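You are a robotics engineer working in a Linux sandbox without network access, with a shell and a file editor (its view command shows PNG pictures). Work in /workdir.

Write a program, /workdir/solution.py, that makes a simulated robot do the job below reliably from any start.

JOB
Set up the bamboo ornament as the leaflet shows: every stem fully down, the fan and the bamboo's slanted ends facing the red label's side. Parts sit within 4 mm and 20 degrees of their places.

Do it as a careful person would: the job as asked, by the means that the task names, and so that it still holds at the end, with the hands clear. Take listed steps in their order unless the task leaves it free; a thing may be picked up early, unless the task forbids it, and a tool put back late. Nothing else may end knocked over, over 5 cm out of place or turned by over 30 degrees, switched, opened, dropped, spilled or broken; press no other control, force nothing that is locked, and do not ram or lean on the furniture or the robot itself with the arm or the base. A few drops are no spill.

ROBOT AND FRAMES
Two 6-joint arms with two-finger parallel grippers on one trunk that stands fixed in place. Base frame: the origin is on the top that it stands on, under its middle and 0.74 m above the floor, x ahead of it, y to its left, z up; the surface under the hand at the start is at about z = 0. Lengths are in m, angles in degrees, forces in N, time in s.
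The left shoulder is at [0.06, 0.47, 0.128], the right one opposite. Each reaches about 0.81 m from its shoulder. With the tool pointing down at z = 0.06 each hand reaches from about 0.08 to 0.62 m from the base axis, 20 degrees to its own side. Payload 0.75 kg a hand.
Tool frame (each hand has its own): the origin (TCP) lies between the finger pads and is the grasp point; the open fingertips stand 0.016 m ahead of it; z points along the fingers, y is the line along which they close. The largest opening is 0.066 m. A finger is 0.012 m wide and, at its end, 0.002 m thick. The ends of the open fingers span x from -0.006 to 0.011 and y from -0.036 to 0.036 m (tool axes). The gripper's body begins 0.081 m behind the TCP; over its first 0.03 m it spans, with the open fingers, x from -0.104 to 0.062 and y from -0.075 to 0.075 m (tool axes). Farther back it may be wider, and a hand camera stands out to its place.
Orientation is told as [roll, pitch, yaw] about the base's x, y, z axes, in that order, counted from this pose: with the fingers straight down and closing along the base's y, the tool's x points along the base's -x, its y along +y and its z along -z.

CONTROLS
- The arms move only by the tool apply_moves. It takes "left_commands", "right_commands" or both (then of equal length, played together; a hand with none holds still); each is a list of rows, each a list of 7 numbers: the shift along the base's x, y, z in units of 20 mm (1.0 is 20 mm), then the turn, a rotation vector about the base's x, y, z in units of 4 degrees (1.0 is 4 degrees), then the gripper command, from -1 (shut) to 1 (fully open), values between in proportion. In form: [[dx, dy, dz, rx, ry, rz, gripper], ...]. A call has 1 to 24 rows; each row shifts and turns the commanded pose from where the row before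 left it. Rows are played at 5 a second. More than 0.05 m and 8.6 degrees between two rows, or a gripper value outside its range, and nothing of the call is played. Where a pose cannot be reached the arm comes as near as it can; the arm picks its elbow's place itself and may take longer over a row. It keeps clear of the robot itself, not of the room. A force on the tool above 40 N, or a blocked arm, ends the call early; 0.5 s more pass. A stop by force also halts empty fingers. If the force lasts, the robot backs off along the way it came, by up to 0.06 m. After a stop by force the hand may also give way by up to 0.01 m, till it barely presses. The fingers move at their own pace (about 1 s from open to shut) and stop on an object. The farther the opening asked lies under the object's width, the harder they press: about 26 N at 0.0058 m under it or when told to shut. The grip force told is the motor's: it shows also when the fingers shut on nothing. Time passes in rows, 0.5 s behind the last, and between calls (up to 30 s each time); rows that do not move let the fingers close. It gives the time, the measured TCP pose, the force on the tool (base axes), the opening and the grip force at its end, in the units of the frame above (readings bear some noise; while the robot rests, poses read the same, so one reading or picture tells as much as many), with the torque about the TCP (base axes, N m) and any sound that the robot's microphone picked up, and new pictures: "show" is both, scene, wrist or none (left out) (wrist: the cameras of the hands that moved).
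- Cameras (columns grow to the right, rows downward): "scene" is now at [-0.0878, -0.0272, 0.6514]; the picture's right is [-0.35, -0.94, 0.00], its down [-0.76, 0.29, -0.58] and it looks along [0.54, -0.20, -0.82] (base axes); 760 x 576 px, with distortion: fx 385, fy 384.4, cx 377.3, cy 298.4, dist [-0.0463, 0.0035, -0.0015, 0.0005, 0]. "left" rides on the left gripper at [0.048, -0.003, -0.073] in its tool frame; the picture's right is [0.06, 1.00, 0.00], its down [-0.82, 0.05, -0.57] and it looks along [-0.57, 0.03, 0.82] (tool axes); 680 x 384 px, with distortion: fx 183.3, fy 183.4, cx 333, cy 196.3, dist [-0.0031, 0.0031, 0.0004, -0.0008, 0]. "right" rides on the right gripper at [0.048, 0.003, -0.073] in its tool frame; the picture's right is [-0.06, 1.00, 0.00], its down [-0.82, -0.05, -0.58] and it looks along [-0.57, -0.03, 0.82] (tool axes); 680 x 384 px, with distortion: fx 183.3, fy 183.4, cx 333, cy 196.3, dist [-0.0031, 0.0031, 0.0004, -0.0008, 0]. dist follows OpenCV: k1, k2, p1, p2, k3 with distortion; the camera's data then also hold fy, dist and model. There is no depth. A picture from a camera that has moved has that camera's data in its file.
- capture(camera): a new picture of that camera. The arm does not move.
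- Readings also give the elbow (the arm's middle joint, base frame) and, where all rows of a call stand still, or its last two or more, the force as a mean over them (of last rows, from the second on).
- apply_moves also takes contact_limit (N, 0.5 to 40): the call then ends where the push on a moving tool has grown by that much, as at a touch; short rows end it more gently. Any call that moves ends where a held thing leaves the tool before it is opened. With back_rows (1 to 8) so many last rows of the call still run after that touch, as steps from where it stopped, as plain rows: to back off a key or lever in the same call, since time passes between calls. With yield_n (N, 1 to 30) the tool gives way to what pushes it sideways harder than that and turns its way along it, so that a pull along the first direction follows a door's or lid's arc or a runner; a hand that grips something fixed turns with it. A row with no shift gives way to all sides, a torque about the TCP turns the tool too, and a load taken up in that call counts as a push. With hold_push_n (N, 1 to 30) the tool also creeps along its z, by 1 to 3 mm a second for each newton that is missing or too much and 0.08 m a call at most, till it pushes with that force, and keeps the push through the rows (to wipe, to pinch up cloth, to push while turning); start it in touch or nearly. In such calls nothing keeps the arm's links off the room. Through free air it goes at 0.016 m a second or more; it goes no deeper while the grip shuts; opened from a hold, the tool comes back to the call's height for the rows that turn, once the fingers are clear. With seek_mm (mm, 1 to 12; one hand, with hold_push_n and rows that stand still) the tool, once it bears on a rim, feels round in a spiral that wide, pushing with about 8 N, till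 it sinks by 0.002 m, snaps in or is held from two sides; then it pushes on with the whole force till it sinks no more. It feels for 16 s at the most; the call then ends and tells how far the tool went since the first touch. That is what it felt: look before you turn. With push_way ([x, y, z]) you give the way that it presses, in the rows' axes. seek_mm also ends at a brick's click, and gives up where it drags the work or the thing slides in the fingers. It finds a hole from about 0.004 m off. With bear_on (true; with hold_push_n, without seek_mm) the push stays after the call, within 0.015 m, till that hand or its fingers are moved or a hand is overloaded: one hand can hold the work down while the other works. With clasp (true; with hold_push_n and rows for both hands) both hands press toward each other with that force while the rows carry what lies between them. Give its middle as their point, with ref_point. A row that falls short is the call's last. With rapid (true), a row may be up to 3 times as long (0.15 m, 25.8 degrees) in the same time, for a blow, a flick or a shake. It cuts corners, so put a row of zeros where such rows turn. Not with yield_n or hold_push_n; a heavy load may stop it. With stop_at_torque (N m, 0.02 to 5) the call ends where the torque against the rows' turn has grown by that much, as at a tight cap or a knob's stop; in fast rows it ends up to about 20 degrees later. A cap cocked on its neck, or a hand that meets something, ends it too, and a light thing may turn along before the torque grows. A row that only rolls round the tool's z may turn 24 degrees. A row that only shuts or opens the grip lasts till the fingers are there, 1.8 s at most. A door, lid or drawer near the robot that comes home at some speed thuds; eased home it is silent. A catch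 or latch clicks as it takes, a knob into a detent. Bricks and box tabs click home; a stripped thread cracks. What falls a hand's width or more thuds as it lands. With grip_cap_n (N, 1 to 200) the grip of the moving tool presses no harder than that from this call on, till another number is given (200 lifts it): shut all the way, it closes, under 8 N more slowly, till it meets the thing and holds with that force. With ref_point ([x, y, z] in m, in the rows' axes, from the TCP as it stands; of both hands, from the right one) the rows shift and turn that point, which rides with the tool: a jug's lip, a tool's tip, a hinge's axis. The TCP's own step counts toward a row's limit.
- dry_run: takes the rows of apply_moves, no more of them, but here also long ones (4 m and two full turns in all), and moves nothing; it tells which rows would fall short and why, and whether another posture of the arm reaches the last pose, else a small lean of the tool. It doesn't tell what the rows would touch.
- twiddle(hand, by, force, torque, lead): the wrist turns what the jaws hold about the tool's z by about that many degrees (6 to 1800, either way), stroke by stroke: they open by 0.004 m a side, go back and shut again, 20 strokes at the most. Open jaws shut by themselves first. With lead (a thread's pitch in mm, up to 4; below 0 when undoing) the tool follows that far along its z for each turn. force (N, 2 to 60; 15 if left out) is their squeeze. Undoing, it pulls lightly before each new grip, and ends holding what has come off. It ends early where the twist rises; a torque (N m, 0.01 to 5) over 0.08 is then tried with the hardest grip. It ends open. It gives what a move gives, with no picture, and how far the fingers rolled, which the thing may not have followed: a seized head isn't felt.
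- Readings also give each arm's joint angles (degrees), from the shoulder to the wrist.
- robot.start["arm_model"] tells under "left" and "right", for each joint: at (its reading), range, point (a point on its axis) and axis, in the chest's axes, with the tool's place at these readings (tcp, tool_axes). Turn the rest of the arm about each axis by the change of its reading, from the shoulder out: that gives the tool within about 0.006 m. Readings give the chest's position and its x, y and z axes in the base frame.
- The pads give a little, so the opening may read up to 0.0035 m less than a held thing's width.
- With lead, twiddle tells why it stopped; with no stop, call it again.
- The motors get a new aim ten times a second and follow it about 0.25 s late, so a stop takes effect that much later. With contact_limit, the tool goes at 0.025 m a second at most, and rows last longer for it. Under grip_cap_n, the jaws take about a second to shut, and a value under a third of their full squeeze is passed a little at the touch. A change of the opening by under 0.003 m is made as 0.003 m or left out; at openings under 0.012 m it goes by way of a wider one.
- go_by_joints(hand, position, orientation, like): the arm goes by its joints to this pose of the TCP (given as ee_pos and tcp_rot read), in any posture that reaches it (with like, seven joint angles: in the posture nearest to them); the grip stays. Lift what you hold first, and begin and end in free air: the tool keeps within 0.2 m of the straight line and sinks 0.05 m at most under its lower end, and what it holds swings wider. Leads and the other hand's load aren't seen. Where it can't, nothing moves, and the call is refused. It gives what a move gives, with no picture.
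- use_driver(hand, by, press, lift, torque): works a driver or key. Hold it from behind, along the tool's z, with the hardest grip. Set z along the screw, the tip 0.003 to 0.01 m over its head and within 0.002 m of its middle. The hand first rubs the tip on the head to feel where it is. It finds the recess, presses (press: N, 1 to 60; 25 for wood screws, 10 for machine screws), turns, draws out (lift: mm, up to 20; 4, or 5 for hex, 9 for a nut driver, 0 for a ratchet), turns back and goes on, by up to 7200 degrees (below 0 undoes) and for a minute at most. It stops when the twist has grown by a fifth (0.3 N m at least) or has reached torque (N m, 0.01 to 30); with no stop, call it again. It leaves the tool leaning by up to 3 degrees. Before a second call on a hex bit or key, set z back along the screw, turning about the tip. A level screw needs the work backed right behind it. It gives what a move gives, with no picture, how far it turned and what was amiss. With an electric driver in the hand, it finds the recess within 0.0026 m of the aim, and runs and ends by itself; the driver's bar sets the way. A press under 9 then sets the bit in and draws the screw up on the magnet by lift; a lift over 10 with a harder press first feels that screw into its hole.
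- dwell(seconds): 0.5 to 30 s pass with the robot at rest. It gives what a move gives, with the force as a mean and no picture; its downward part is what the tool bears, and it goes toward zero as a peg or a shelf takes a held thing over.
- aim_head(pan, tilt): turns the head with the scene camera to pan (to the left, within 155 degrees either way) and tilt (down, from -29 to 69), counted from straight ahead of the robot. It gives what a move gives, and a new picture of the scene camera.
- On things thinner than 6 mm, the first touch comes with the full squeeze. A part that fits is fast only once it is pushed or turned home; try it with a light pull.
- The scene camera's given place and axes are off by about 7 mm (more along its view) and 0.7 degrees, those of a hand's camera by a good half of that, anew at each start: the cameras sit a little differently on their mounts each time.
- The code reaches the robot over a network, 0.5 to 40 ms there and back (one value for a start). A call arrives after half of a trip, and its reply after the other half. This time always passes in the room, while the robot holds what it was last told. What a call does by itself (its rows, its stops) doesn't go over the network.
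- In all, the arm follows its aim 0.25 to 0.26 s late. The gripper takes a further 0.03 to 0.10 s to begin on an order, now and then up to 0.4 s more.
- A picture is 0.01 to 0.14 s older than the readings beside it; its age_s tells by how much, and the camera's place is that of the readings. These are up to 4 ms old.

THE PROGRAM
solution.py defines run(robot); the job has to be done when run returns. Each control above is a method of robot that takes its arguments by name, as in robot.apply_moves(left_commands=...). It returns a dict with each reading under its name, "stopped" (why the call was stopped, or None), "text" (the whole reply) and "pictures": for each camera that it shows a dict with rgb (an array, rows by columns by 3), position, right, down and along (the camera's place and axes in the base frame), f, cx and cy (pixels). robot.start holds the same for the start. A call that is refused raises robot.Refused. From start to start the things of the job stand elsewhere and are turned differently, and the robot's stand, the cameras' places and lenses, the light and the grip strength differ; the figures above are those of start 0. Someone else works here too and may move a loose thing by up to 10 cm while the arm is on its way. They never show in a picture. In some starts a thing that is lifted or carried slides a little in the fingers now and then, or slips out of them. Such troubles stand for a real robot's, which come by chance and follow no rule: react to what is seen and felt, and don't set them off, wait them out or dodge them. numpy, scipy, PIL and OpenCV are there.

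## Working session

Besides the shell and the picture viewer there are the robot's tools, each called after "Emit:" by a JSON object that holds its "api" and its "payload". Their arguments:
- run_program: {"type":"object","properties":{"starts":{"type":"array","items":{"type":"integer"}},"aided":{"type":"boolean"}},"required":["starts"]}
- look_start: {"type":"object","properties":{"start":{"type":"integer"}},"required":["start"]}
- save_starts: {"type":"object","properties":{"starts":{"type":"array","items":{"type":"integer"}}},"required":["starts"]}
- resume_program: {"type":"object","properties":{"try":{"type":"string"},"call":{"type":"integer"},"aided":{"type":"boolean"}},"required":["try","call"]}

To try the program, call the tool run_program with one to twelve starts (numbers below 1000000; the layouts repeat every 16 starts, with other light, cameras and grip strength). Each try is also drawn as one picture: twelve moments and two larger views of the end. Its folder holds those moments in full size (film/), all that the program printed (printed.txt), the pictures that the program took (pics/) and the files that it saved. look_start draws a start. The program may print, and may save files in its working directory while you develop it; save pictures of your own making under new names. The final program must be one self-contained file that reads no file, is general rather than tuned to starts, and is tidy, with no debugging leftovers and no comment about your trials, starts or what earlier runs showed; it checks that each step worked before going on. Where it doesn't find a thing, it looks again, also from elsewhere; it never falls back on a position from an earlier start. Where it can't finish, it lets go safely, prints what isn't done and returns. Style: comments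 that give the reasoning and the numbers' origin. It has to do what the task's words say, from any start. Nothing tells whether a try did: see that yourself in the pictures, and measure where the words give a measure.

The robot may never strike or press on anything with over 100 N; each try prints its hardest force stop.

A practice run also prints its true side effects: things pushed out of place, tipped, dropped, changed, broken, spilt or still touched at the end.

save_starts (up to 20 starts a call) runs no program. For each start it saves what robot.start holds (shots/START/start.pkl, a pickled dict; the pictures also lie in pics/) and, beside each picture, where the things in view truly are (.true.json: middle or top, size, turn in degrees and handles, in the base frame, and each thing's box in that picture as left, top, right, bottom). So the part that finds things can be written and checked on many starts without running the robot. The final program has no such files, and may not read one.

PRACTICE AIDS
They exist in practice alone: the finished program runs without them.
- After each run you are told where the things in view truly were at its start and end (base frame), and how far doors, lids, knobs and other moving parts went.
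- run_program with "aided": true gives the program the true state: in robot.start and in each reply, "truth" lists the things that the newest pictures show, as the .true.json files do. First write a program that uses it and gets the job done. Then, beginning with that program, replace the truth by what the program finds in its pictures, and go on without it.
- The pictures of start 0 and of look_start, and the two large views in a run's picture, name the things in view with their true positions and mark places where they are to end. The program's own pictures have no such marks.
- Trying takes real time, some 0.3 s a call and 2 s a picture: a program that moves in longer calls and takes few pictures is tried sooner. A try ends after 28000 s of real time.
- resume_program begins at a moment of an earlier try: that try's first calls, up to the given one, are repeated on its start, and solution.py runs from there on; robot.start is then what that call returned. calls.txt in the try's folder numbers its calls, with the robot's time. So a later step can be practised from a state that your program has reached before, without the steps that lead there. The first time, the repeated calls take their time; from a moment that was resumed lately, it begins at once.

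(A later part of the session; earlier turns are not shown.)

Emit:
{"api": "run_program", "payload": {"starts": [163,200,201,202,203,204,205,206,207,208,209,210], "aided": true}}

```text
start 163: the program ran to its end; ended at 679 s after 321 calls; force stops 0; side effects: none; picture: runs/024_start163/film.png
truly, at the start (base frame, m): ornament base middle [0.212, -0.186, 0.034], turned -24.0 degrees; short bamboo middle [0.367, 0.023, 0.069], turned -134.0 degrees; middle bamboo middle [0.372, -0.032, 0.084], turned -14.0 degrees; tall bamboo middle [0.361, 0.077, 0.099], turned -49.0 degrees; pine sprig middle [0.389, -0.221, 0.015], turned -151.0 degrees; pine sprig middle [0.23, -0.524, 0.015], turned 70.0 degrees; plum blossom sprig middle [0.344, -0.422, 0.069], turned -91.0 degrees; berry sprig middle [0.346, -0.35, 0.065], turned -91.0 degrees; purple kale rosette middle [0.201, -0.037, 0.038], turned 66.0 degrees; gold fan middle [0.296, -0.025, 0.051], turned -44.0 degrees; blue plug middle [0.378, 0.342, 0.007], turned -90.0 degrees; wiring chart middle [0.651, 0.49, 0.163], turned -90.0 degrees; yellow plug middle [0.38, 0.286, 0.007], turned -90.0 degrees; yellow lead middle [0.27, 0.226, 0.003]; yellow plug middle [0.38, 0.166, 0.007], turned -90.0 degrees; sprig stand middle [0.383, -0.387, 0.014], turned -91.0 degrees
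truly, at the end (base frame, m): ornament base middle [0.212, -0.186, 0.034], turned -24.0 degrees; short bamboo middle [0.229, -0.189, 0.098], turned -26.0 degrees; middle bamboo middle [0.199, -0.175, 0.113], turned -26.0 degrees; tall bamboo middle [0.228, -0.15, 0.128], turned -29.0 degrees; pine sprig middle [0.276, -0.166, 0.099], turned -139.0 degrees; pine sprig middle [0.183, -0.125, 0.099], turned 97.0 degrees; plum blossom sprig middle [0.159, -0.172, 0.098], turned 173.0 degrees; berry sprig middle [0.259, -0.216, 0.094], turned 100.0 degrees; purple kale rosette middle [0.168, -0.217, 0.073], turned 143.0 degrees; gold fan middle [0.219, -0.239, 0.08], turned 156.0 degrees; sprig stand middle [0.382, -0.387, 0.014], turned -92.0 degrees; blue plug middle [0.378, 0.342, 0.007], turned -90.0 degrees; yellow plug middle [0.38, 0.286, 0.007], turned -90.0 degrees; yellow lead middle [0.27, 0.226, 0.003]
The ornament is set up.

start 200: the program ran to its end; ended at 733 s after 356 calls; force stops 0; side effects: none; picture: runs/024_start200/film.png
truly, at the start (base frame, m): ornament base middle [0.222, -0.164, 0.034], turned 127.0 degrees; short bamboo middle [0.408, 0.077, 0.069], turned -138.0 degrees; middle bamboo middle [0.41, 0.022, 0.084], turned -18.0 degrees; tall bamboo middle [0.406, 0.132, 0.099], turned -53.0 degrees; pine sprig middle [0.225, -0.366, 0.015], turned -163.0 degrees; pine sprig middle [0.387, -0.113, 0.015], turned -178.0 degrees; plum blossom sprig middle [0.309, -0.418, 0.069], turned -86.0 degrees; berry sprig middle [0.304, -0.346, 0.065], turned -86.0 degrees; purple kale rosette middle [0.137, 0.12, 0.038], turned -104.0 degrees; gold fan middle [0.335, 0.034, 0.051], turned -48.0 degrees; sprig stand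 middle [0.344, -0.379, 0.014], turned -86.0 degrees; blue plug middle [0.378, 0.392, 0.007], turned -90.0 degrees; yellow plug middle [0.38, 0.336, 0.007], turned -90.0 degrees; yellow lead middle [0.269, 0.276, 0.003]; wiring chart middle [0.651, 0.54, 0.163], turned -90.0 degrees; yellow plug middle [0.38, 0.216, 0.007], turned -90.0 degrees
truly, at the end (base frame, m): ornament base middle [0.222, -0.164, 0.034], turned 127.0 degrees; short bamboo middle [0.208, -0.154, 0.098], turned 135.0 degrees; middle bamboo middle [0.228, -0.181, 0.113], turned 117.0 degrees; tall bamboo middle [0.189, -0.189, 0.128], turned 132.0 degrees; pine sprig middle [0.156, -0.15, 0.099], turned 101.0 degrees; pine sprig middle [0.218, -0.231, 0.099], turned 172.0 degrees; plum blossom sprig middle [0.261, -0.203, 0.098], turned 175.0 degrees; berry sprig middle [0.195, -0.116, 0.094], turned -88.0 degrees; purple kale rosette middle [0.275, -0.159, 0.073], turned 63.0 degrees; gold fan middle [0.241, -0.114, 0.08], turned -50.0 degrees; sprig stand middle [0.343, -0.381, 0.014], turned -86.0 degrees; blue plug middle [0.378, 0.392, 0.007], turned -90.0 degrees; yellow plug middle [0.38, 0.336, 0.007], turned -90.0 degrees; yellow lead middle [0.269, 0.276, 0.003]; yellow plug middle [0.38, 0.216, 0.007], turned -90.0 degrees
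The ornament is set up.

start 201: the program ran to its end; ended at 741 s after 325 calls; force stops 0; side effects: none; picture: runs/024_start201/film.png
truly, at the start (base frame, m): ornament base middle [0.301, -0.18, 0.034], turned -161.0 degrees; short bamboo middle [0.395, 0.035, 0.069], turned -152.0 degrees; middle bamboo middle [0.384, -0.019, 0.084], turned -32.0 degrees; tall bamboo middle [0.407, 0.088, 0.099], turned -67.0 degrees; pine sprig middle [0.203, -0.36, 0.015], turned -12.0 degrees; pine sprig middle [0.344, -0.531, 0.015], turned -58.0 degrees; plum blossom sprig middle [0.298, -0.399, 0.069], turned -88.0 degrees; berry sprig middle [0.296, -0.327, 0.065], turned -88.0 degrees; purple kale rosette middle [0.12, -0.104, 0.038], turned -65.0 degrees; gold fan middle [0.314, 0.011, 0.051], turned -62.0 degrees; sprig stand middle [0.335, -0.362, 0.014], turned -88.0 degrees; wiring chart middle [0.651, 0.49, 0.163], turned -90.0 degrees; blue plug middle [0.378, 0.342, 0.007], turned -90.0 degrees; yellow plug middle [0.38, 0.286, 0.007], turned -90.0 degrees; ornament leaflet middle [0.585, -0.257, 0.133], turned -99.0 degrees; yellow lead middle [0.269, 0.226, 0.003]
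truly, at the end (base frame, m): ornament base middle [0.301, -0.18, 0.034], turned -161.0 degrees; short bamboo middle [0.286, -0.19, 0.098], turned -156.0 degrees; middle bamboo middle [0.319, -0.179, 0.113], turned -156.0 degrees; tall bamboo middle [0.314, -0.218, 0.128], turned -161.0 degrees; pine sprig middle [0.267, -0.239, 0.099], turned 66.0 degrees; pine sprig middle [0.364, -0.205, 0.099], turned -129.0 degrees; plum blossom sprig middle [0.351, -0.154, 0.098], turned -28.0 degrees; berry sprig middle [0.246, -0.191, 0.094], turned 114.0 degrees; purple kale rosette middle [0.312, -0.127, 0.073], turned -49.0 degrees; gold fan middle [0.259, -0.146, 0.08], turned 19.0 degrees; sprig stand middle [0.335, -0.361, 0.014], turned -88.0 degrees; blue plug middle [0.378, 0.342, 0.007], turned -90.0 degrees; yellow plug middle [0.38, 0.286, 0.007], turned -90.0 degrees; yellow lead middle [0.269, 0.226, 0.003]; wiring chart middle [0.651, 0.49, 0.163], turned -90.0 degrees
The ornament is set up.

start 202: the program ran to its end; ended at 718 s after 324 calls; force stops 0; side effects: none; picture: runs/024_start202/film.png
truly, at the start (base frame, m): ornament base middle [0.222, -0.18, 0.034], turned -87.0 degrees; short bamboo middle [0.407, 0.003, 0.069], turned -145.0 degrees; middle bamboo middle [0.402, -0.052, 0.084], turned -25.0 degrees; tall bamboo middle [0.412, 0.058, 0.099], turned -60.0 degrees; pine sprig middle [0.195, -0.32, 0.015], turned -80.0 degrees; pine sprig middle [0.382, -0.221, 0.015], turned 64.0 degrees; plum blossom sprig middle [0.304, -0.439, 0.069], turned -95.0 degrees; berry sprig middle [0.31, -0.367, 0.065], turned -95.0 degrees; purple kale rosette middle [0.085, -0.025, 0.038], turned -76.0 degrees; gold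 fan middle [0.329, -0.03, 0.051], turned -55.0 degrees; blue plug middle [0.378, 0.342, 0.007], turned -90.0 degrees; wiring chart middle [0.651, 0.49, 0.163], turned -90.0 degrees; yellow plug middle [0.38, 0.286, 0.007], turned -90.0 degrees; yellow lead middle [0.27, 0.226, 0.003]; yellow plug middle [0.38, 0.166, 0.007], turned -90.0 degrees; sprig stand middle [0.344, -0.406, 0.014], turned -95.0 degrees
truly, at the end (base frame, m): ornament base middle [0.222, -0.18, 0.034], turned -87.0 degrees; short bamboo middle [0.228, -0.197, 0.098], turned -91.0 degrees; middle bamboo middle [0.227, -0.163, 0.113], turned -88.0 degrees; tall bamboo middle [0.262, -0.178, 0.128], turned -91.0 degrees; pine sprig middle [0.269, -0.228, 0.099], turned -131.0 degrees; pine sprig middle [0.263, -0.127, 0.099], turned -105.0 degrees; plum blossom sprig middle [0.211, -0.126, 0.098], turned 119.0 degrees; berry sprig middle [0.217, -0.235, 0.094], turned 37.0 degrees; purple kale rosette middle [0.175, -0.155, 0.073], turned -168.0 degrees; gold fan middle [0.178, -0.211, 0.08], turned 94.0 degrees; sprig stand middle [0.343, -0.407, 0.014], turned -95.0 degrees; blue plug middle [0.378, 0.342, 0.007], turned -90.0 degrees; yellow plug middle [0.38, 0.286, 0.007], turned -90.0 degrees; yellow lead middle [0.27, 0.226, 0.003]
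The ornament is set up.

start 203: the program ran to its end; ended at 733 s after 353 calls; force stops 0; side effects: none; picture: runs/024_start203/film.png
truly, at the start (base frame, m): ornament base middle [0.147, -0.141, 0.034], turned 179.0 degrees; short bamboo middle [0.332, 0.099, 0.069], turned -124.0 degrees; middle bamboo middle [0.347, 0.046, 0.084], turned -4.0 degrees; tall bamboo middle [0.317, 0.152, 0.099], turned -39.0 degrees; pine sprig middle [0.291, -0.188, 0.015], turned -161.0 degrees; pine sprig middle [0.155, -0.285, 0.015], turned -45.0 degrees; plum blossom sprig middle [0.248, -0.39, 0.069], turned -94.0 degrees; berry sprig middle [0.254, -0.318, 0.065], turned -94.0 degrees; purple kale rosette middle [0.231, 0.168, 0.03], turned -144.0 degrees; gold fan middle [0.271, 0.04, 0.051], turned -34.0 degrees; wiring chart middle [0.601, 0.54, 0.163], turned -90.0 degrees; sprig stand middle [0.289, -0.357, 0.014], turned -94.0 degrees; blue plug middle [0.328, 0.392, 0.007], turned -90.0 degrees; yellow plug middle [0.33, 0.336, 0.007], turned -90.0 degrees; ornament leaflet middle [0.537, -0.144, 0.133], turned -96.0 degrees; yellow plug middle [0.33, 0.216, 0.007], turned -90.0 degrees
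truly, at the end (base frame, m): ornament base middle [0.147, -0.141, 0.034], turned 179.0 degrees; short bamboo middle [0.13, -0.145, 0.098], turned 179.0 degrees; middle bamboo middle [0.164, -0.146, 0.113], turned -176.0 degrees; tall bamboo middle [0.146, -0.18, 0.128], turned -179.0 degrees; pine sprig middle [0.197, -0.186, 0.099], turned -133.0 degrees; pine sprig middle [0.095, -0.184, 0.099], turned 83.0 degrees; plum blossom sprig middle [0.202, -0.134, 0.098], turned -19.0 degrees; berry sprig middle [0.092, -0.132, 0.094], turned -53.0 degrees; purple kale rosette middle [0.176, -0.095, 0.073], turned 164.0 degrees; gold fan middle [0.12, -0.094, 0.08], turned 0.0 degrees; sprig stand middle [0.289, -0.356, 0.014], turned -95.0 degrees; blue plug middle [0.328, 0.392, 0.007], turned -90.0 degrees; yellow plug middle [0.33, 0.336, 0.007], turned -90.0 degrees; yellow lead middle [0.22, 0.276, 0.003]; wiring chart middle [0.601, 0.54, 0.163], turned -90.0 degrees; yellow plug middle [0.33, 0.216, 0.007], turned -90.0 degrees
The ornament is set up.

start 204: the program ran to its end; ended at 1030 s after 453 calls; force stops 0; side effects: none; picture: runs/024_start204/film.png
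truly, at the start (base frame, m): ornament base middle [0.269, -0.176, 0.034], turned 85.0 degrees; short bamboo middle [0.263, 0.082, 0.069], turned -140.0 degrees; middle bamboo middle [0.263, 0.027, 0.084], turned -20.0 degrees; tall bamboo middle [0.263, 0.137, 0.099], turned -55.0 degrees; pine sprig middle [0.378, -0.364, 0.015], turned 26.0 degrees; pine sprig middle [0.402, -0.468, 0.015], turned -133.0 degrees; plum blossom sprig middle [0.238, -0.384, 0.069], turned -88.0 degrees; berry sprig middle [0.237, -0.312, 0.065], turned -88.0 degrees; purple kale rosette middle [0.137, -0.065, 0.038], turned 114.0 degrees; gold fan middle [0.188, 0.042, 0.051], turned -50.0 degrees; blue plug middle [0.328, 0.392, 0.007], turned -90.0 degrees; wiring chart middle [0.601, 0.54, 0.163], turned -90.0 degrees; yellow plug middle [0.33, 0.336, 0.007], turned -90.0 degrees; yellow plug middle [0.33, 0.216, 0.007], turned -90.0 degrees; yellow lead middle [0.22, 0.276, 0.003]; sprig stand middle [0.275, -0.347, 0.014], turned -88.0 degrees
truly, at the end (base frame, m): ornament base middle [0.269, -0.176, 0.034], turned 85.0 degrees; short bamboo middle [0.265, -0.159, 0.098], turned 85.0 degrees; middle bamboo middle [0.262, -0.193, 0.113], turned 80.0 degrees; tall bamboo middle [0.229, -0.173, 0.128], turned 83.0 degrees; pine sprig middle [0.221, -0.223, 0.099], turned 79.0 degrees; pine sprig middle [0.23, -0.122, 0.099], turned 72.0 degrees; plum blossom sprig middle [0.273, -0.232, 0.098], turned -109.0 degrees; berry sprig middle [0.282, -0.122, 0.094], turned -23.0 degrees; purple kale rosette middle [0.312, -0.208, 0.073], turned -142.0 degrees; gold fan middle [0.317, -0.152, 0.08], turned -96.0 degrees; blue plug middle [0.328, 0.392, 0.007], turned -90.0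 degrees; sprig stand middle [0.275, -0.348, 0.014], turned -88.0 degrees; yellow plug middle [0.33, 0.336, 0.007], turned -90.0 degrees; wiring chart middle [0.601, 0.54, 0.163], turned -90.0 degrees; yellow lead middle [0.22, 0.276, 0.003]; yellow plug middle [0.33, 0.216, 0.007], turned -90.0 degrees
Trying again: the short bamboo has shifted in the fingers
Trying again: the tall bamboo is not seen in the fingers
The ornament is set up.

start 205: the program ran to its end; ended at 719 s after 329 calls; force stops 0; side effects: none; picture: runs/024_start205/film.png
truly, at the start (base frame, m): ornament base middle [0.36, -0.127, 0.034], turned -92.0 degrees; short bamboo middle [0.368, 0.064, 0.069], turned -137.0 degrees; middle bamboo middle [0.372, 0.009, 0.084], turned -17.0 degrees; tall bamboo middle [0.365, 0.119, 0.099], turned -52.0 degrees; pine sprig middle [0.363, -0.501, 0.015], turned -82.0 degrees; pine sprig middle [0.215, -0.129, 0.015], turned 19.0 degrees; plum blossom sprig middle [0.27, -0.418, 0.069], turned -87.0 degrees; berry sprig middle [0.266, -0.346, 0.065], turned -87.0 degrees; purple kale rosette middle [0.117, 0.111, 0.038], turned -120.0 degrees; gold fan middle [0.296, 0.02, 0.051], turned -47.0 degrees; blue plug middle [0.378, 0.392, 0.007], turned -90.0 degrees; yellow plug middle [0.38, 0.336, 0.007], turned -90.0 degrees; wiring chart middle [0.651, 0.54, 0.163], turned -90.0 degrees; yellow lead middle [0.27, 0.276, 0.003]; yellow plug middle [0.38, 0.216, 0.007], turned -90.0 degrees; sprig stand middle [0.306, -0.38, 0.014], turned -87.0 degrees
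truly, at the end (base frame, m): ornament base middle [0.36, -0.127, 0.034], turned -92.0 degrees; short bamboo middle [0.364, -0.144, 0.098], turned -92.0 degrees; middle bamboo middle [0.365, -0.11, 0.113], turned -96.0 degrees; tall bamboo middle [0.4, -0.129, 0.128], turned -93.0 degrees; pine sprig middle [0.401, -0.18, 0.099], turned -158.0 degrees; pine sprig middle [0.406, -0.078, 0.099], turned 37.0 degrees; plum blossom sprig middle [0.354, -0.072, 0.098], turned -129.0 degrees; berry sprig middle [0.35, -0.182, 0.094], turned 30.0 degrees; purple kale rosette middle [0.315, -0.097, 0.073], turned 103.0 degrees; gold fan middle [0.313, -0.153, 0.08], turned -93.0 degrees; sprig stand middle [0.306, -0.379, 0.014], turned -88.0 degrees; blue plug middle [0.378, 0.392, 0.007], turned -90.0 degrees; yellow plug middle [0.38, 0.336, 0.007], turned -90.0 degrees; yellow lead middle [0.27, 0.276, 0.003]; yellow plug middle [0.38, 0.216, 0.007], turned -90.0 degrees
The ornament is set up.

start 206: the program ran to its end; ended at 689 s after 314 calls; force stops 0; side effects: none; picture: runs/024_start206/film.png
truly, at the start (base frame, m): ornament base middle [0.232, -0.158, 0.034], turned 14.0 degrees; short bamboo middle [0.336, 0.067, 0.069], turned -152.0 degrees; middle bamboo middle [0.325, 0.014, 0.084], turned -32.0 degrees; tall bamboo middle [0.347, 0.121, 0.099], turned -67.0 degrees; pine sprig middle [0.393, -0.463, 0.015], turned -52.0 degrees; pine sprig middle [0.444, -0.407, 0.015], turned -143.0 degrees; plum blossom sprig middle [0.237, -0.379, 0.069], turned -90.0 degrees; berry sprig middle [0.236, -0.307, 0.065], turned -90.0 degrees; purple kale rosette middle [0.155, 0.051, 0.038], turned 52.0 degrees; gold fan middle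 [0.255, 0.043, 0.051], turned -62.0 degrees; blue plug middle [0.328, 0.392, 0.007], turned -90.0 degrees; wiring chart middle [0.601, 0.54, 0.163], turned -90.0 degrees; yellow plug middle [0.33, 0.336, 0.007], turned -90.0 degrees; sprig stand middle [0.275, -0.343, 0.014], turned -90.0 degrees; yellow plug middle [0.33, 0.216, 0.007], turned -90.0 degrees; yellow lead middle [0.219, 0.276, 0.003]
truly, at the end (base frame, m): ornament base middle [0.232, -0.158, 0.034], turned 14.0 degrees; short bamboo middle [0.247, -0.149, 0.098], turned 21.0 degrees; middle bamboo middle [0.214, -0.158, 0.113], turned 11.0 degrees; tall bamboo middle [0.222, -0.119, 0.128], turned 13.0 degrees; pine sprig middle [0.171, -0.128, 0.099], turned 139.0 degrees; pine sprig middle [0.27, -0.102, 0.099], turned -100.0 degrees; plum blossom sprig middle [0.18, -0.179, 0.098], turned 176.0 degrees; berry sprig middle [0.287, -0.152, 0.094], turned 142.0 degrees; purple kale rosette middle [0.216, -0.21, 0.073], turned 119.0 degrees; gold fan middle [0.27, -0.195, 0.08], turned 14.0 degrees; sprig stand middle [0.273, -0.344, 0.014], turned -90.0 degrees; blue plug middle [0.328, 0.392, 0.007], turned -90.0 degrees; yellow plug middle [0.33, 0.336, 0.007], turned -90.0 degrees; yellow lead middle [0.219, 0.276, 0.003]; wiring chart middle [0.601, 0.54, 0.163], turned -90.0 degrees; yellow plug middle [0.33, 0.216, 0.007], turned -90.0 degrees
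The ornament is set up.

start 207: the program ran to its end; ended at 735 s after 321 calls; force stops 0; side effects: none; picture: runs/024_start207/film.png
truly, at the start (base frame, m): ornament base middle [0.302, -0.169, 0.034], turned -88.0 degrees; short bamboo middle [0.187, 0.038, 0.069], turned -142.0 degrees; middle bamboo middle [0.185, -0.017, 0.084], turned -22.0 degrees; tall bamboo middle [0.189, 0.093, 0.099], turned -57.0 degrees; pine sprig middle [0.171, -0.158, 0.015], turned -7.0 degrees; pine sprig middle [0.156, -0.335, 0.015], turned -162.0 degrees; plum blossom sprig middle [0.266, -0.433, 0.069], turned -87.0 degrees; berry sprig middle [0.263, -0.361, 0.065], turned -87.0 degrees; purple kale rosette middle [0.086, -0.142, 0.038], turned 156.0 degrees; gold fan middle [0.111, 0.001, 0.051], turned -52.0 degrees; wiring chart middle [0.601, 0.54, 0.163], turned -90.0 degrees; sprig stand middle [0.302, -0.395, 0.014], turned -87.0 degrees; blue plug middle [0.328, 0.392, 0.007], turned -90.0 degrees; yellow plug middle [0.33, 0.336, 0.007], turned -90.0 degrees; ornament leaflet middle [0.537, -0.235, 0.133], turned -87.0 degrees; yellow plug middle [0.33, 0.216, 0.007], turned -90.0 degrees
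truly, at the end (base frame, m): ornament base middle [0.302, -0.169, 0.034], turned -88.0 degrees; short bamboo middle [0.307, -0.186, 0.098], turned -84.0 degrees; middle bamboo middle [0.305, -0.151, 0.113], turned -89.0 degrees; tall bamboo middle [0.342, -0.168, 0.128], turned -92.0 degrees; pine sprig middle [0.347, -0.218, 0.099], turned -152.0 degrees; pine sprig middle [0.343, -0.116, 0.099], turned 50.0 degrees; plum blossom sprig middle [0.291, -0.114, 0.098], turned -45.0 degrees; berry sprig middle [0.296, -0.224, 0.094], turned 36.0 degrees; purple kale rosette middle [0.254, -0.143, 0.073], turned 48.0 degrees; gold fan middle [0.257, -0.199, 0.08], turned 93.0 degrees; sprig stand middle [0.301, -0.396, 0.014], turned -87.0 degrees; blue plug middle [0.328, 0.392, 0.007], turned -90.0 degrees; yellow plug middle [0.33, 0.336, 0.007], turned -90.0 degrees; yellow lead middle [0.219, 0.276, 0.003]; wiring chart middle [0.601, 0.54, 0.163], turned -90.0 degrees; yellow plug middle [0.33, 0.216, 0.007], turned -90.0 degrees
The ornament is set up.

start 208: the program ran to its end; ended at 761 s after 346 calls; force stops 0; side effects: none; picture: runs/024_start208/film.png
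truly, at the start (base frame, m): ornament base middle [0.3, -0.157, 0.034], turned -109.0 degrees; short bamboo middle [0.315, 0.073, 0.069], turned -118.0 degrees; middle bamboo middle [0.335, 0.022, 0.084], turned 2.0 degrees; tall bamboo middle [0.295, 0.124, 0.099], turned -33.0 degrees; pine sprig middle [0.382, -0.34, 0.015], turned 10.0 degrees; pine sprig middle [0.135, -0.268, 0.015], turned -168.0 degrees; plum blossom sprig middle [0.233, -0.391, 0.069], turned -92.0 degrees; berry sprig middle [0.235, -0.319, 0.065], turned -92.0 degrees; purple kale rosette middle [0.189, 0.094, 0.038], turned -163.0 degrees; gold fan middle [0.26, 0.008, 0.051], turned -28.0 degrees; wiring chart middle [0.601, 0.54, 0.163], turned -90.0 degrees; blue plug middle [0.328, 0.392, 0.007], turned -90.0 degrees; sprig stand middle [0.272, -0.356, 0.014], turned -92.0 degrees; yellow plug middle [0.33, 0.336, 0.007], turned -90.0 degrees; yellow plug middle [0.33, 0.216, 0.007], turned -90.0 degrees; yellow lead middle [0.219, 0.276, 0.003]
truly, at the end (base frame, m): ornament base middle [0.3, -0.157, 0.034], turned -109.0 degrees; short bamboo middle [0.299, -0.175, 0.098], turned -96.0 degrees; middle bamboo middle [0.311, -0.143, 0.113], turned -104.0 degrees; tall bamboo middle [0.338, -0.17, 0.128], turned -108.0 degrees; pine sprig middle [0.325, -0.22, 0.099], turned -167.0 degrees; pine sprig middle [0.358, -0.122, 0.099], turned -129.0 degrees; plum blossom sprig middle [0.31, -0.103, 0.098], turned 93.0 degrees; berry sprig middle [0.274, -0.207, 0.094], turned -6.0 degrees; purple kale rosette middle [0.266, -0.115, 0.073], turned -48.0 degrees; gold fan middle [0.247, -0.168, 0.08], turned -111.0 degrees; blue plug middle [0.328, 0.392, 0.007], turned -90.0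 degrees; sprig stand middle [0.273, -0.357, 0.014], turned -91.0 degrees; yellow plug middle [0.33, 0.336, 0.007], turned -90.0 degrees; yellow lead middle [0.219, 0.276, 0.003]; wiring chart middle [0.601, 0.54, 0.163], turned -90.0 degrees; yellow plug middle [0.33, 0.216, 0.007], turned -90.0 degrees
The ornament is set up.

start 209: the program ran to its end; ended at 686 s after 327 calls; force stops 0; side effects: none; picture: runs/024_start209/film.png
truly, at the start (base frame, m): ornament base middle [0.341, -0.166, 0.034], turned 179.0 degrees; short bamboo middle [0.383, 0.04, 0.069], turned -143.0 degrees; middle bamboo middle [0.38, -0.015, 0.084], turned -23.0 degrees; tall bamboo middle [0.387, 0.095, 0.099], turned -58.0 degrees; pine sprig middle [0.393, -0.301, 0.015], turned 32.0 degrees; pine sprig middle [0.161, -0.298, 0.015], turned -106.0 degrees; plum blossom sprig middle [0.26, -0.476, 0.077], turned -120.0 degrees; berry sprig middle [0.261, -0.398, 0.065], turned -120.0 degrees; purple kale rosette middle [0.201, -0.208, 0.038], turned -61.0 degrees; gold fan middle [0.306, 0.004, 0.051], turned -53.0 degrees; sprig stand middle [0.293, -0.434, 0.014], turned -97.0 degrees; wiring chart middle [0.651, 0.49, 0.163], turned -90.0 degrees; blue plug middle [0.378, 0.342, 0.007], turned -90.0 degrees; yellow plug middle [0.38, 0.286, 0.007], turned -90.0 degrees; ornament leaflet middle [0.566, -0.211, 0.133], turned -93.0 degrees; yellow lead middle [0.27, 0.226, 0.003]
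truly, at the end (base frame, m): ornament base middle [0.341, -0.166, 0.034], turned 179.0 degrees; short bamboo middle [0.324, -0.171, 0.098], turned -176.0 degrees; middle bamboo middle [0.358, -0.171, 0.113], turned -180.0 degrees; tall bamboo middle [0.341, -0.206, 0.128], turned -179.0 degrees; pine sprig middle [0.29, -0.21, 0.099], turned 75.0 degrees; pine sprig middle [0.391, -0.21, 0.099], turned -157.0 degrees; plum blossom sprig middle [0.396, -0.158, 0.098], turned -167.0 degrees; berry sprig middle [0.286, -0.158, 0.094], turned -70.0 degrees; purple kale rosette middle [0.37, -0.121, 0.073], turned -76.0 degrees; gold fan middle [0.313, -0.12, 0.08], turned 177.0 degrees; sprig stand middle [0.293, -0.433, 0.014], turned -97.0 degrees; blue plug middle [0.378, 0.342, 0.007], turned -90.0 degrees; yellow plug middle [0.38, 0.286, 0.007], turned -90.0 degrees; yellow lead middle [0.27, 0.226, 0.003]; wiring chart middle [0.651, 0.49, 0.163], turned -90.0 degrees
The ornament is set up.

start 210: the program ran to its end; ended at 911 s after 407 calls; force stops 0; side effects: none; picture: runs/024_start210/film.png
truly, at the start (base frame, m): ornament base middle [0.301, -0.203, 0.034], turned -92.0 degrees; short bamboo middle [0.259, 0.022, 0.069], turned -135.0 degrees; middle bamboo middle [0.263, -0.033, 0.084], turned -15.0 degrees; tall bamboo middle [0.254, 0.077, 0.099], turned -50.0 degrees; pine sprig middle [0.143, -0.23, 0.015], turned 129.0 degrees; pine sprig middle [0.413, -0.413, 0.015], turned -57.0 degrees; plum blossom sprig middle [0.219, -0.425, 0.069], turned -78.0 degrees; berry sprig middle [0.204, -0.354, 0.065], turned -78.0 degrees; purple kale rosette middle [0.361, -0.02, 0.038], turned 54.0 degrees; gold fan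 middle [0.187, -0.024, 0.051], turned -45.0 degrees; wiring chart middle [0.601, 0.49, 0.163], turned -90.0 degrees; sprig stand middle [0.249, -0.382, 0.014], turned -78.0 degrees; blue plug middle [0.328, 0.342, 0.007], turned -90.0 degrees; yellow plug middle [0.33, 0.286, 0.007], turned -90.0 degrees; ornament leaflet middle [0.534, -0.117, 0.133], turned -93.0 degrees; yellow lead middle [0.22, 0.226, 0.003]
truly, at the end (base frame, m): ornament base middle [0.301, -0.203, 0.034], turned -92.0 degrees; short bamboo middle [0.305, -0.22, 0.098], turned -88.0 degrees; middle bamboo middle [0.306, -0.186, 0.113], turned -98.0 degrees; tall bamboo middle [0.341, -0.204, 0.128], turned -97.0 degrees; pine sprig middle [0.343, -0.256, 0.099], turned -178.0 degrees; pine sprig middle [0.347, -0.154, 0.099], turned 25.0 degrees; plum blossom sprig middle [0.295, -0.148, 0.098], turned -165.0 degrees; berry sprig middle [0.291, -0.258, 0.094], turned 45.0 degrees; purple kale rosette middle [0.256, -0.173, 0.073], turned 103.0 degrees; gold fan middle [0.253, -0.229, 0.08], turned 84.0 degrees; sprig stand middle [0.248, -0.382, 0.014], turned -78.0 degrees; blue plug middle [0.328, 0.342, 0.007], turned -90.0 degrees; yellow plug middle [0.33, 0.286, 0.007], turned -90.0 degrees; wiring chart middle [0.601, 0.49, 0.163], turned -90.0 degrees; yellow lead middle [0.22, 0.226, 0.003]
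Trying again: the pine sprig is not seen in the fingers
The ornament is set up.
```

```bash
cd /workdir && ls runs | tail -14 && python summ.py 024 | grep -v "base True" | cut -c1-220 | head -70
```

```text
023_start174
023_start175
024_start163
024_start200
024_start201
024_start202
024_start203
024_start204
024_start205
024_start206
024_start207
024_start208
024_start209
024_start210
## 024_start163 ['END 679.1 321 pictures 113 cpu 98.054304235 r 11085.050131559372 []']
## 024_start200 ['END 732.9 356 pictures 127 cpu 93.033248433 r 11161.589183568954 []']
  88 2 tall  [237 c93 cpu42 r9975] insert ('right', 'turned 170')
  144 3 pine  base False [0. 0. 0.]
## 024_start201 ['END 741.3 325 pictures 115 cpu 112.318232289 r 11091.132900238037 []']
  80 2 tall  base False [0. 0. 0.]
## 024_start202 ['END 717.6 324 pictures 118 cpu 107.247541888 r 11106.81412267685 []']
## 024_start203 ['END 733.2 353 pictures 127 cpu 107.36256923 r 11149.188216686249 []']
  35 0 short [127 c32 cpu32 r9761] insert ('left', 'turned 280')
  184 4 pine  lower (0.4 -0.8 6.9|3.2) (-0.3 0.7 2.7|2.7) (-0.8 1.4 0.6|6.5) (-0.9 1.3 0.4|10.6) (-1.5 1.1 0.6|-3.6)
## 024_start204 ['END 1030.1 453 pictures 159 cpu 146.948948691 r 11590.699541568756 []']
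  40 0 short [180 c41 cpu39 r9852] insert ('left', 'turned 270')
  78 0 short [260 c83 cpu47 r10046] recover ('TROUBLE', Trouble('the short bamboo has shifted in the fingers'), [0.0257, 0.0659])
  145 2 tall  lower (-1.3 -3.8 8.4|-4.0) (-1.5 -3.8 6.9|-3.5)
  161 2 tall  [433 c166 cpu75 r10450] recover ('TROUBLE', Unseen('the tall bamboo is not seen in the fingers'), [0.0659, 0.0257])
  162 2 tall  [438 c168 cpu75 r10457] put_down
  163 2 tall  [451 c174 cpu76 r10484] search
  174 2 tall  [495 c186 cpu82 r10560] take_stock 5
  196 2 tall  [519 c195 cpu87 r10601] insert ('right', 'turned 190')
## 024_start205 ['END 718.7 329 pictures 115 cpu 105.971938585 r 11122.82470035553 []']
## 024_start206 ['END 688.7 314 pictures 113 cpu 93.030899114 r 11104.591125965118 []']
## 024_start207 ['END 735.0 321 pictures 113 cpu 105.974850113 r 11147.375183343887 []']
## 024_start208 ['END 760.7 346 pictures 123 cpu 107.530693729 r 11196.273477554321 []']
  115 3 pine  lower (1.0 -0.4 7.4|2.7) (0.7 -0.1 4.5|2.4) (-0.6 0.5 0.9|3.3) (-1.0 0.8 0.5|7.2) (-0.1 0.1 0.2|-2.9)
  262 8 kale  lower (0.3 -0.4 7.5|-2.6) (2.9 -1.4 5.4|3.5) (2.3 0.7 -0.2|3.4) (2.6 -2.1 -0.2|1.6) (2.5 -3.1 -0.2|7.5) (0.2 1.1 -0.5|-4.0)
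## 024_start209 ['END 686.3 327 pictures 115 cpu 86.620864153 r 11000.384693145752 []']
  84 2 tall  base False [0. 0. 0.]
## 024_start210 ['END 911.4 407 pictures 138 cpu 130.516255298 r 11449.82926774025 []']
  162 4 pine  lower (-0.0 -0.2 6.1|2.9) (0.1 0.1 2.6|3.1) (0.0 0.0 -1.1|2.9) (0.1 0.5 -1.6|7.5) (0.0 0.5 -1.5|-4.1)
  169 4 pine  lower (0.4 0.9 5.5|3.2) (-0.7 0.7 2.1|3.0) (-0.4 0.3 -1.5|2.1) (-0.2 0.5 -1.9|8.4) (0.5 -0.1 -1.7|-5.2)
  176 4 pine  lower (-0.5 0.1 6.8|3.3) (-0.0 0.6 4.0|2.9) (-0.7 0.6 -0.3|2.4) (-0.7 0.6 -0.6|7.2) (-0.1 0.6 -0.6|-3.6)
  184 4 pine  lower (-1.2 -0.7 6.3|2.8) (0.8 -1.4 2.5|2.7) (0.3 -1.5 0.2|4.1) (0.4 -1.8 0.1|9.5) (0.4 -2.0 0.2|-3.4)
  191 4 pine  lower (0.2 -0.1 6.4|1.7) (1.1 0.1 3.0|2.1) (2.5 0.3 1.0|5.3) (2.8 0.6 0.8|10.4) (3.0 0.6 1.1|-3.5)
  207 4 pine  [509 c220 cpu86 r10673] recover ('TROUBLE', Unseen('the pine sprig is not seen in the fingers'), [0.0283, 0.0661])
  208 4 pine  [514 c223 cpu86 r10682] put_down
  209 4 pine  [537 c231 cpu88 r10729] search
  220 4 pine  [581 c242 cpu95 r10806] take_stock 5
```

```bash
cd /workdir && cat t83.py | head -40; diff -r src src_old11
```

```text
from lib import *
for r in sorted(glob.glob('/workdir/runs/01[3578]_*')):
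    D=pickle.load(open(r+'/views.pkl','rb')); last={}
    for d in D['views'][-14:]:
        for t in d['truth'] or []:
            key=t['name']
            if key=='pine sprig': key+=str(np.round(np.array(t['centre'][:2])/.04))
            last[key]=t
    b=last.get('ornament base')
    if not b: continue
    B=shift(np.array(b['centre'])*[1,1,0])@turn(Z,b['yaw']*DEG); s=[]
    for k,t in last.items():
        if any(w in k for w in('bamboo','sprig','fan','kale')) and 'stand' not in k:
            c=carry(inverse(B),np.array([t['centre']]))[0]; off=norm(HOLES-c[:2]).min()/MM
            if (off>2 or t.get('tilt',0)>1) and off<12: s.append('%s off %.1f tilt %s z %.0f'%(k[:6],off,t.get('tilt'),c[2]/MM))
    print(r[-11:],'; '.join(s))
diff -r src/e_view.py src_old11/e_view.py
53,55c53,54
< def unhidden(eyes, points, solids, balls=None, leeway=0.0):
<     """Whether nothing lies between each eye (..., 3) and each point (n, 3), nor within an angle
<     of `leeway` from that line."""
---
> def unhidden(eyes, points, solids, balls=None):
>     """Whether nothing lies between each eye (..., 3) and each point (n, 3)."""
60c59
<     return gaps(probes, leeway * steps, solids, balls).min(-1) > 0
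---
>     return gaps(probes, 0.0, solids, balls).min(-1) > 0
diff -r src/h_plan.py src_old11/h_plan.py
44c44
<     free = unhidden(cameras[best, :3, 3], points, solids, screen, 2 * DEG)  # a slit between bamboos is no view
---
>     free = unhidden(cameras[best, :3, 3], points, solids, screen)
diff -r src/i_job.py src_old11/i_job.py
295,299c295
<             bears = owed > 2 * MM and arm.force[2] > min(idle_force + 3, 11)  # going down, friction shows as 3 to 5 N
<             early = part.point(0)[2] - mouth[2]
<             if bears and early > 3.5 * MM:  # to meet the rim so soon, it must have slid in the fingers
<                 part.put(shift(-early * Z) @ part.frame)
<             if bears or owed > (10 if height > 8 * MM else 6) * MM:
---
>             if owed > (10 if height > 8 * MM else 6) * MM or owed > 2 * MM and arm.force[2] > idle_force + 3:
```

```bash
cd /workdir && awk '$1>=148 && $1<=208' runs/024_start210/log.txt | cut -c1-230 | head -90
```

```text
(no output)
```

```bash
cd /workdir && awk '($1>=40 && $1<=80) || ($1>=128 && $1<=162)' runs/024_start204/log.txt | cut -c1-200 | head -110
```

```text
(no output)
```

```bash
cd /workdir && cat summ.py; sed -n 300,312p runs/024_start210/log.txt | cut -c1-200; cat dev/trace.py | head -120
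```

```text
import sys,re,glob,numpy as np
for d in sorted(glob.glob(f'/workdir/runs/{sys.argv[1]}*')):
    try: L=open(d+'/log.txt').read().split('\n')
    except: continue
    print('##',d.split('/')[-1],[l for l in L if l.startswith('END')][:1]); cur='';pecks=0
    for n,l in enumerate(L,1):
        o=None
        if ' fill =' in l: cur=l.split('= ')[-1][:7]; pecks=0
        if re.search(r'recover|HEARD|STOPPED|hand_over|put_down|\] search|base False|base True|LOST|Traceback|Error',l): o=l
        m=re.search(r'fit#\d+ (\w+).*? ([\d.]+)/(\d+) \[.*?\]( TRUE \[(.*?)\] tilt (\S+)/(\S+))?',l)
        if m and m[1]!='block':
            e=np.array(m[5].split(),float) if m[5] else np.zeros(3)
            if float(m[2])<.6 or np.hypot(*e[:2])>2.6 or abs(e[2])>3.2 or int(m[3])<40: o=l
        if l.strip().startswith('lower'):
            pecks+=1
            z=re.findall(r'(\S+)\|',l)
            if not z or float(z[-1])>-14: o=l
        if 'turned' in l and 'insert' in l and re.match(r'[012]',cur) and 'turned 0' not in l: o=l
        if 'take_stock' in l and '->' not in l and cur: o=l
        if 'inspect ->' in l and '[]' not in l: o=l
        if o: print(' ',n,cur,re.sub(r' +',' ',o.strip())[:190])
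      fit#198 plum  [105] 0.94/49  [-0.1 -0.  -1.6  0.3  0.2  0. ] TRUE [-1.   0.3  1.3] tilt 1/1 yaw -78.0/143
      fit#199 block [105] 1.04/91  [ 0.3 -0.9  0.   0.   0.   0.1] 
     pick -> width 23.1 force [ 0.4 -0.3 -4.8]
     seating -> cost 0.3
[729 c316 cpu111 r11124] insert ('right', 'turned 140')
      fit#200 plum  [106, 107] 1.05/84  [-1.1 -0.3  1.1  0.1 -0.2  0. ] TRUE [-0.9 -0.4 -0.6] tilt 1/1 yaw -173.0/47
     sight -> foot [-10.8   1.6  23.1] axis [-0.5 -0.4]
       settle [  6.2 -10.   -1.1  -0.6   0.1   0.4] 1 [-0.   1.   1.1  0.2 -0.1 -0.1]
      fit#201 plum  [108, 109] 1.10/92  [-0.2 -0.2 -0.3 -0.  -0.1  0. ] TRUE [-0.  -0.2 -0.7] tilt 0/0 yaw -172.0/48
     sight -> foot [-1.4 -0.1 12.2] axis [0.1 0. ]
     lower (0.5 0.3 7.6|2.9) (0.6 0.2 3.8|3.0) (0.2 0.2 0.5|3.2) (0.3 0.2 -2.4|3.5) (0.4 0.6 -6.1|3.2) (-0.1 0.2 -11.7|3.2) (-0.1 0.5 -17.1|3.4)
      fit#202 plum  [110, 111] 0.97/90  [ 0.2 -0.   1.5  0.1 -0.   0. ] TRUE [ 0.1 -0.2 -1.4] tilt 0/0 yaw -172.0/48
     sight -> foot [ -0.    0.3 -16.1] axis [ 0.  -0.1]


# ======== development trace (not part of the final program)
import pickle, time, os, functools, traceback
np.set_printoptions(precision=1, suppress=True, linewidth=250)
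_LOG = []
def log(*a):
    if not _LOG: _LOG.append(open('log.txt', 'w'))
    print(*a, file=_LOG[0], flush=True)
_T = dict(views=[], moves=[], fits=[], time=0, truth=[], job=None, depth=0, calls=0)
_NAMES = {'purple kale rosette': 'kale rosette'}
def dv(a, b): return difference(a, b) / ([MM] * 3 + [DEG] * 3)
def _state(sc):
    return dict(base=sc.base, leaflet=sc.leaflet, stands={h: s.frame for h, s in sc.stands.items()},
                parts=[(None if p.frame is None else p.frame.copy(), p.lost, p.holder and p.holder.side) for p in sc.parts])
_call = Arm.call
def _call2(self, control, **k):
    r = _call(self, control, **k); _T['time'] = r['time']; _T['calls'] += 1
    if r.get('truth'): _T['truth'] = r['truth']
    if r.get('heard'): log('   HEARD', r['heard'], r['time'], 'call', _T['calls'])
    if r.get('stopped'): log('   STOPPED', r['stopped'], r['time'], 'call', _T['calls'], self.width, self.force)
    _T['reply'] = r; _T['moves'].append((self.side, k.get(self.side + '_commands'), self.reading, self.force, self.width, r['time'], r['stopped'], _T.get('tag'), self.load and self.load.kind.name))
    return r
Arm.call = _call2
_vinit = View.__init__
def _vinit2(self, arm, reply):
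    _vinit(self, arm, reply); self.n = len(_T['views'])
    _T['views'].append(dict(tag=_T.get('tag', ''), side=arm.side, reading=self.reading, opening=self.opening, screen=self.screen, call=_T['calls'],
                            jpg=cv2.imencode('.png', self.raw)[1], truth=reply.get('truth'), t=reply['time'], state=_state(arm.scene)))
View.__init__ = _vinit2
def _truth_of(part):
    sc = _T['job'].scene
    c = [t for t in _T['truth'] if _NAMES.get(t['name'], t['name']) == part.kind.name]
    b = [t for t in _T['truth'] if t['name'] == 'ornament base']
    if b: _T['off'] = sc.base[:3, 3] - np.array(b[0]['centre']) * [1, 1, 0]
    if not c or part.frame is None or 'off' not in _T: return ''
    L = {PINE: 128, BERRY: 118, PLUM: 125, KALE: 76}.get(part.kind, part.kind.length)
    mine = part.point(L / 2); t = min(c, key=lambda t: norm(t['centre'] + _T['off'] - mine))
    return 'TRUE %s tilt %s/%.0f yaw %s/%.0f' % ((t['centre'] + _T['off'] - mine) / MM, t.get('tilt'), np.arccos(part.frame[2, 2]) / DEG, t.get('yaw'), heading(part.frame) / DEG)
_locate = Fitter.locate
def _locate2(self, rng, by_colour=False):
    f = _locate(self, rng, by_colour); guess, views = self.guess, self.views
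    name = next((k.name for k in ORDER if k.look is self.look), 'block')
    _T['fits'].append(dict(name=name, views=[getattr(v, 'n', -1) for v in views], cams=[v.camera for v in views], guess=guess.frame, pivot=guess.pivot, spread=guess.spread, frame=f.frame, support=f.merit, tag=_T.get('tag')))
    if _T.get('tag') not in ('take_stock', 'survey'):
        extra = ''
        if _T.get('part') is not None and _T['part'].kind.look is self.look:
            p = _T['part']; q = Part(p.kind, f.frame); extra = _truth_of(q)
            if not p.holder: extra += ' col %.2f' % agreement(self.look, f.frame[None], views, [v.sees(carry(f.frame, self.look.points), self.solids) for v in views])[0]
        log('      fit#%d' % (len(_T['fits']) - 1), name[:5], [getattr(v, 'n', -1) for v in views], '%.2f/%d' % (f.merit, f.count), 'BLIND' * bool(0.4 * DEG < guess.spread[4] < 0.6 * DEG), f.steps * guess.spread / ([MM] * 3 + [DEG] * 3), extra)
    return f
Fitter.locate = _locate2
_jfit = Job.fit
def _jfit2(self, part, *a, **k):
    _T['part'] = part
    try: return _jfit(self, part, *a, **k)
    finally: _T['part'] = None
Job.fit = _jfit2
_find_part = find_part
def find_part(kind, hint, views, scene):
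    f = _find_part(kind, hint, views, scene)
    log('    find', kind.name, len(views), f and '%.2f/%d' % (f.merit, f.count), f and f.frame[:3, 3] / MM, f and f.frame[:3, 2])
    return f
_calibrate = calibrate
def calibrate(arms, s):
    r = _calibrate(arms, s); _T['cal'] = r[1]; return r
_track = track_base
def track_base(views, scene):
    b = scene.base; r = _track(views, scene); d = dv(b, scene.base)[[0, 1, 5]]
    if not r or np.abs(d).max() > 1: log('      base', r, d)
    return r
def _wrap(cls, name, before=None, after=None):
    f = getattr(cls, name)
    @functools.wraps(f)
    def g(self, *a, **k):
        old = _T.get('tag'); 
        if before: _T['tag'] = name; log('[%.0f c%d cpu%.0f r%d]' % (_T['time'], _T['calls'], time.process_time(), time.time() % 100000), name, before(self, *a, **k))
        try: r = f(self, *a, **k)
        finally: _T['tag'] = old
        if after: log('    ', name, '->', after(self, r, *a, **k))
        return r
    setattr(cls, name, g)
def _foot(job, part, mouth): return (part.point(0) - mouth) / MM
def _stock(j):
    return '\n' + '\n'.join('       %s %s %s' % (p.kind.name, 'LOST' if p.lost else '%s %s %.0f' % (p.frame[:3, 3] / MM, p.frame[:3, 2], heading(p.frame) / DEG), '') for p in j.scene.parts) + '\n       stands %s leaflet %s' % ([(h, s.frame[:2, 3] / MM) for h, s in j.scene.stands.items()], j.scene.leaflet is not None and (j.scene.leaflet[:2, 3] / MM, round(heading(j.scene.leaflet) / DEG)))
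_wrap(Job, 'survey', lambda j: '', lambda j, r: (_T['cal'].round(2).tolist(), j.scene.base[:2, 3] / MM, heading(j.scene.base) / DEG, [a.errors[:6] / DEG for a in j.arms]))
_wrap(Job, 'take_stock', lambda j, v: len(v), lambda j, r, v: _stock(j))
_wrap(Job, 'search', lambda j: '')
_wrap(Job, 'inspect', lambda j: '', lambda j, r: j.missing())
_wrap(Job, 'fill', lambda j, h: '================ %d %s' % (h, ORDER[h].name))
_wrap(Job, 'pick', lambda j, arm, p, w, a: (arm.side, p.kind.name, 'h%d t%d d%d az%d' % (GRASPS[p.kind].height[w], GRASPS[p.kind].tilt[w], GRASPS[p.kind].depth[w], a * 10), _truth_of(p)),
      lambda j, r, arm, p, w, a: 'width %.1f force %s' % (arm.width / MM, arm.force))
_wrap(Job, 'insert', lambda j, p, h, t: (p.holder.side, 'turned %.0f' % (t / DEG)))
_wrap(Job, 'hand_over', lambda j, p: '')
_wrap(Job, 'put_down', lambda j, p: '')
_wrap(Job, 'recover', lambda j, t, regrasp: ('TROUBLE', t, [a.width for a in j.arms]))
_wrap(Job, 'sight', None, lambda j, r, p, h, watching=False: 'foot %s axis %s' % (_foot(j, p, h), p.frame[:2, 2] / DEG))
_wrap(Job, 'verify', None, lambda j, r, ps, v: '; '.join('%s %s z %.1f yaw %.0f' % (p.kind.name[:5], 'LOST' if p.lost else '', p.frame[2, 3] / MM - HOLE_FLOOR, wrapped(heading(p.frame) - heading(j.scene.base)) / DEG) for p in ps))
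_wrap(Plan, 'first_grasp', None, lambda p, r: 'cost %.1f' % r[0])
_wrap(Plan, 'seating', None, lambda p, r: 'cost %.1f' % r[0])
_lower, _nudge, _settle, _setop = Job.lower, Arm.nudge, Arm.settle, Arm.set_opening
def _lower2(self, part, hole, aside):
    _T['low'] = (self, part, hole); _T['steps'] = []
    try: return _lower(self, part, hole, aside)
    finally: _T['low'] = None; log('     lower', ' '.join(_T['steps']))
def _nudge2(self, offset):
    _nudge(self, offset)
    if _T.get('low'): _T['steps'].append('(%.1f %.1f %.1f|%.1f)' % (*_foot(*_T['low']), self.force[2]))
def _settle2(self, goal, within):
    a = dv(ORIGIN, inverse(goal) @ self.tool); n = _T['calls']; _settle(self, goal, within)
    log('       settle', a, _T['calls'] - n, dv(ORIGIN, inverse(goal) @ self.tool))
def _setop2(self, o):
    _setop(self, o)
    if o == 0: log('       shut %.1f' % (self.width / MM), _T['reply'][self.side + '_grasp_force'])
Job.lower, Arm.nudge, Arm.settle, Arm.set_opening = _lower2, _nudge2, _settle2, _setop2
_jinit = Job.__init__
def _jinit2(self, robot): _jinit(self, robot); _T['job'] = self
Job.__init__ = _jinit2
def _tb(name):
    f = getattr(Job, name)
```

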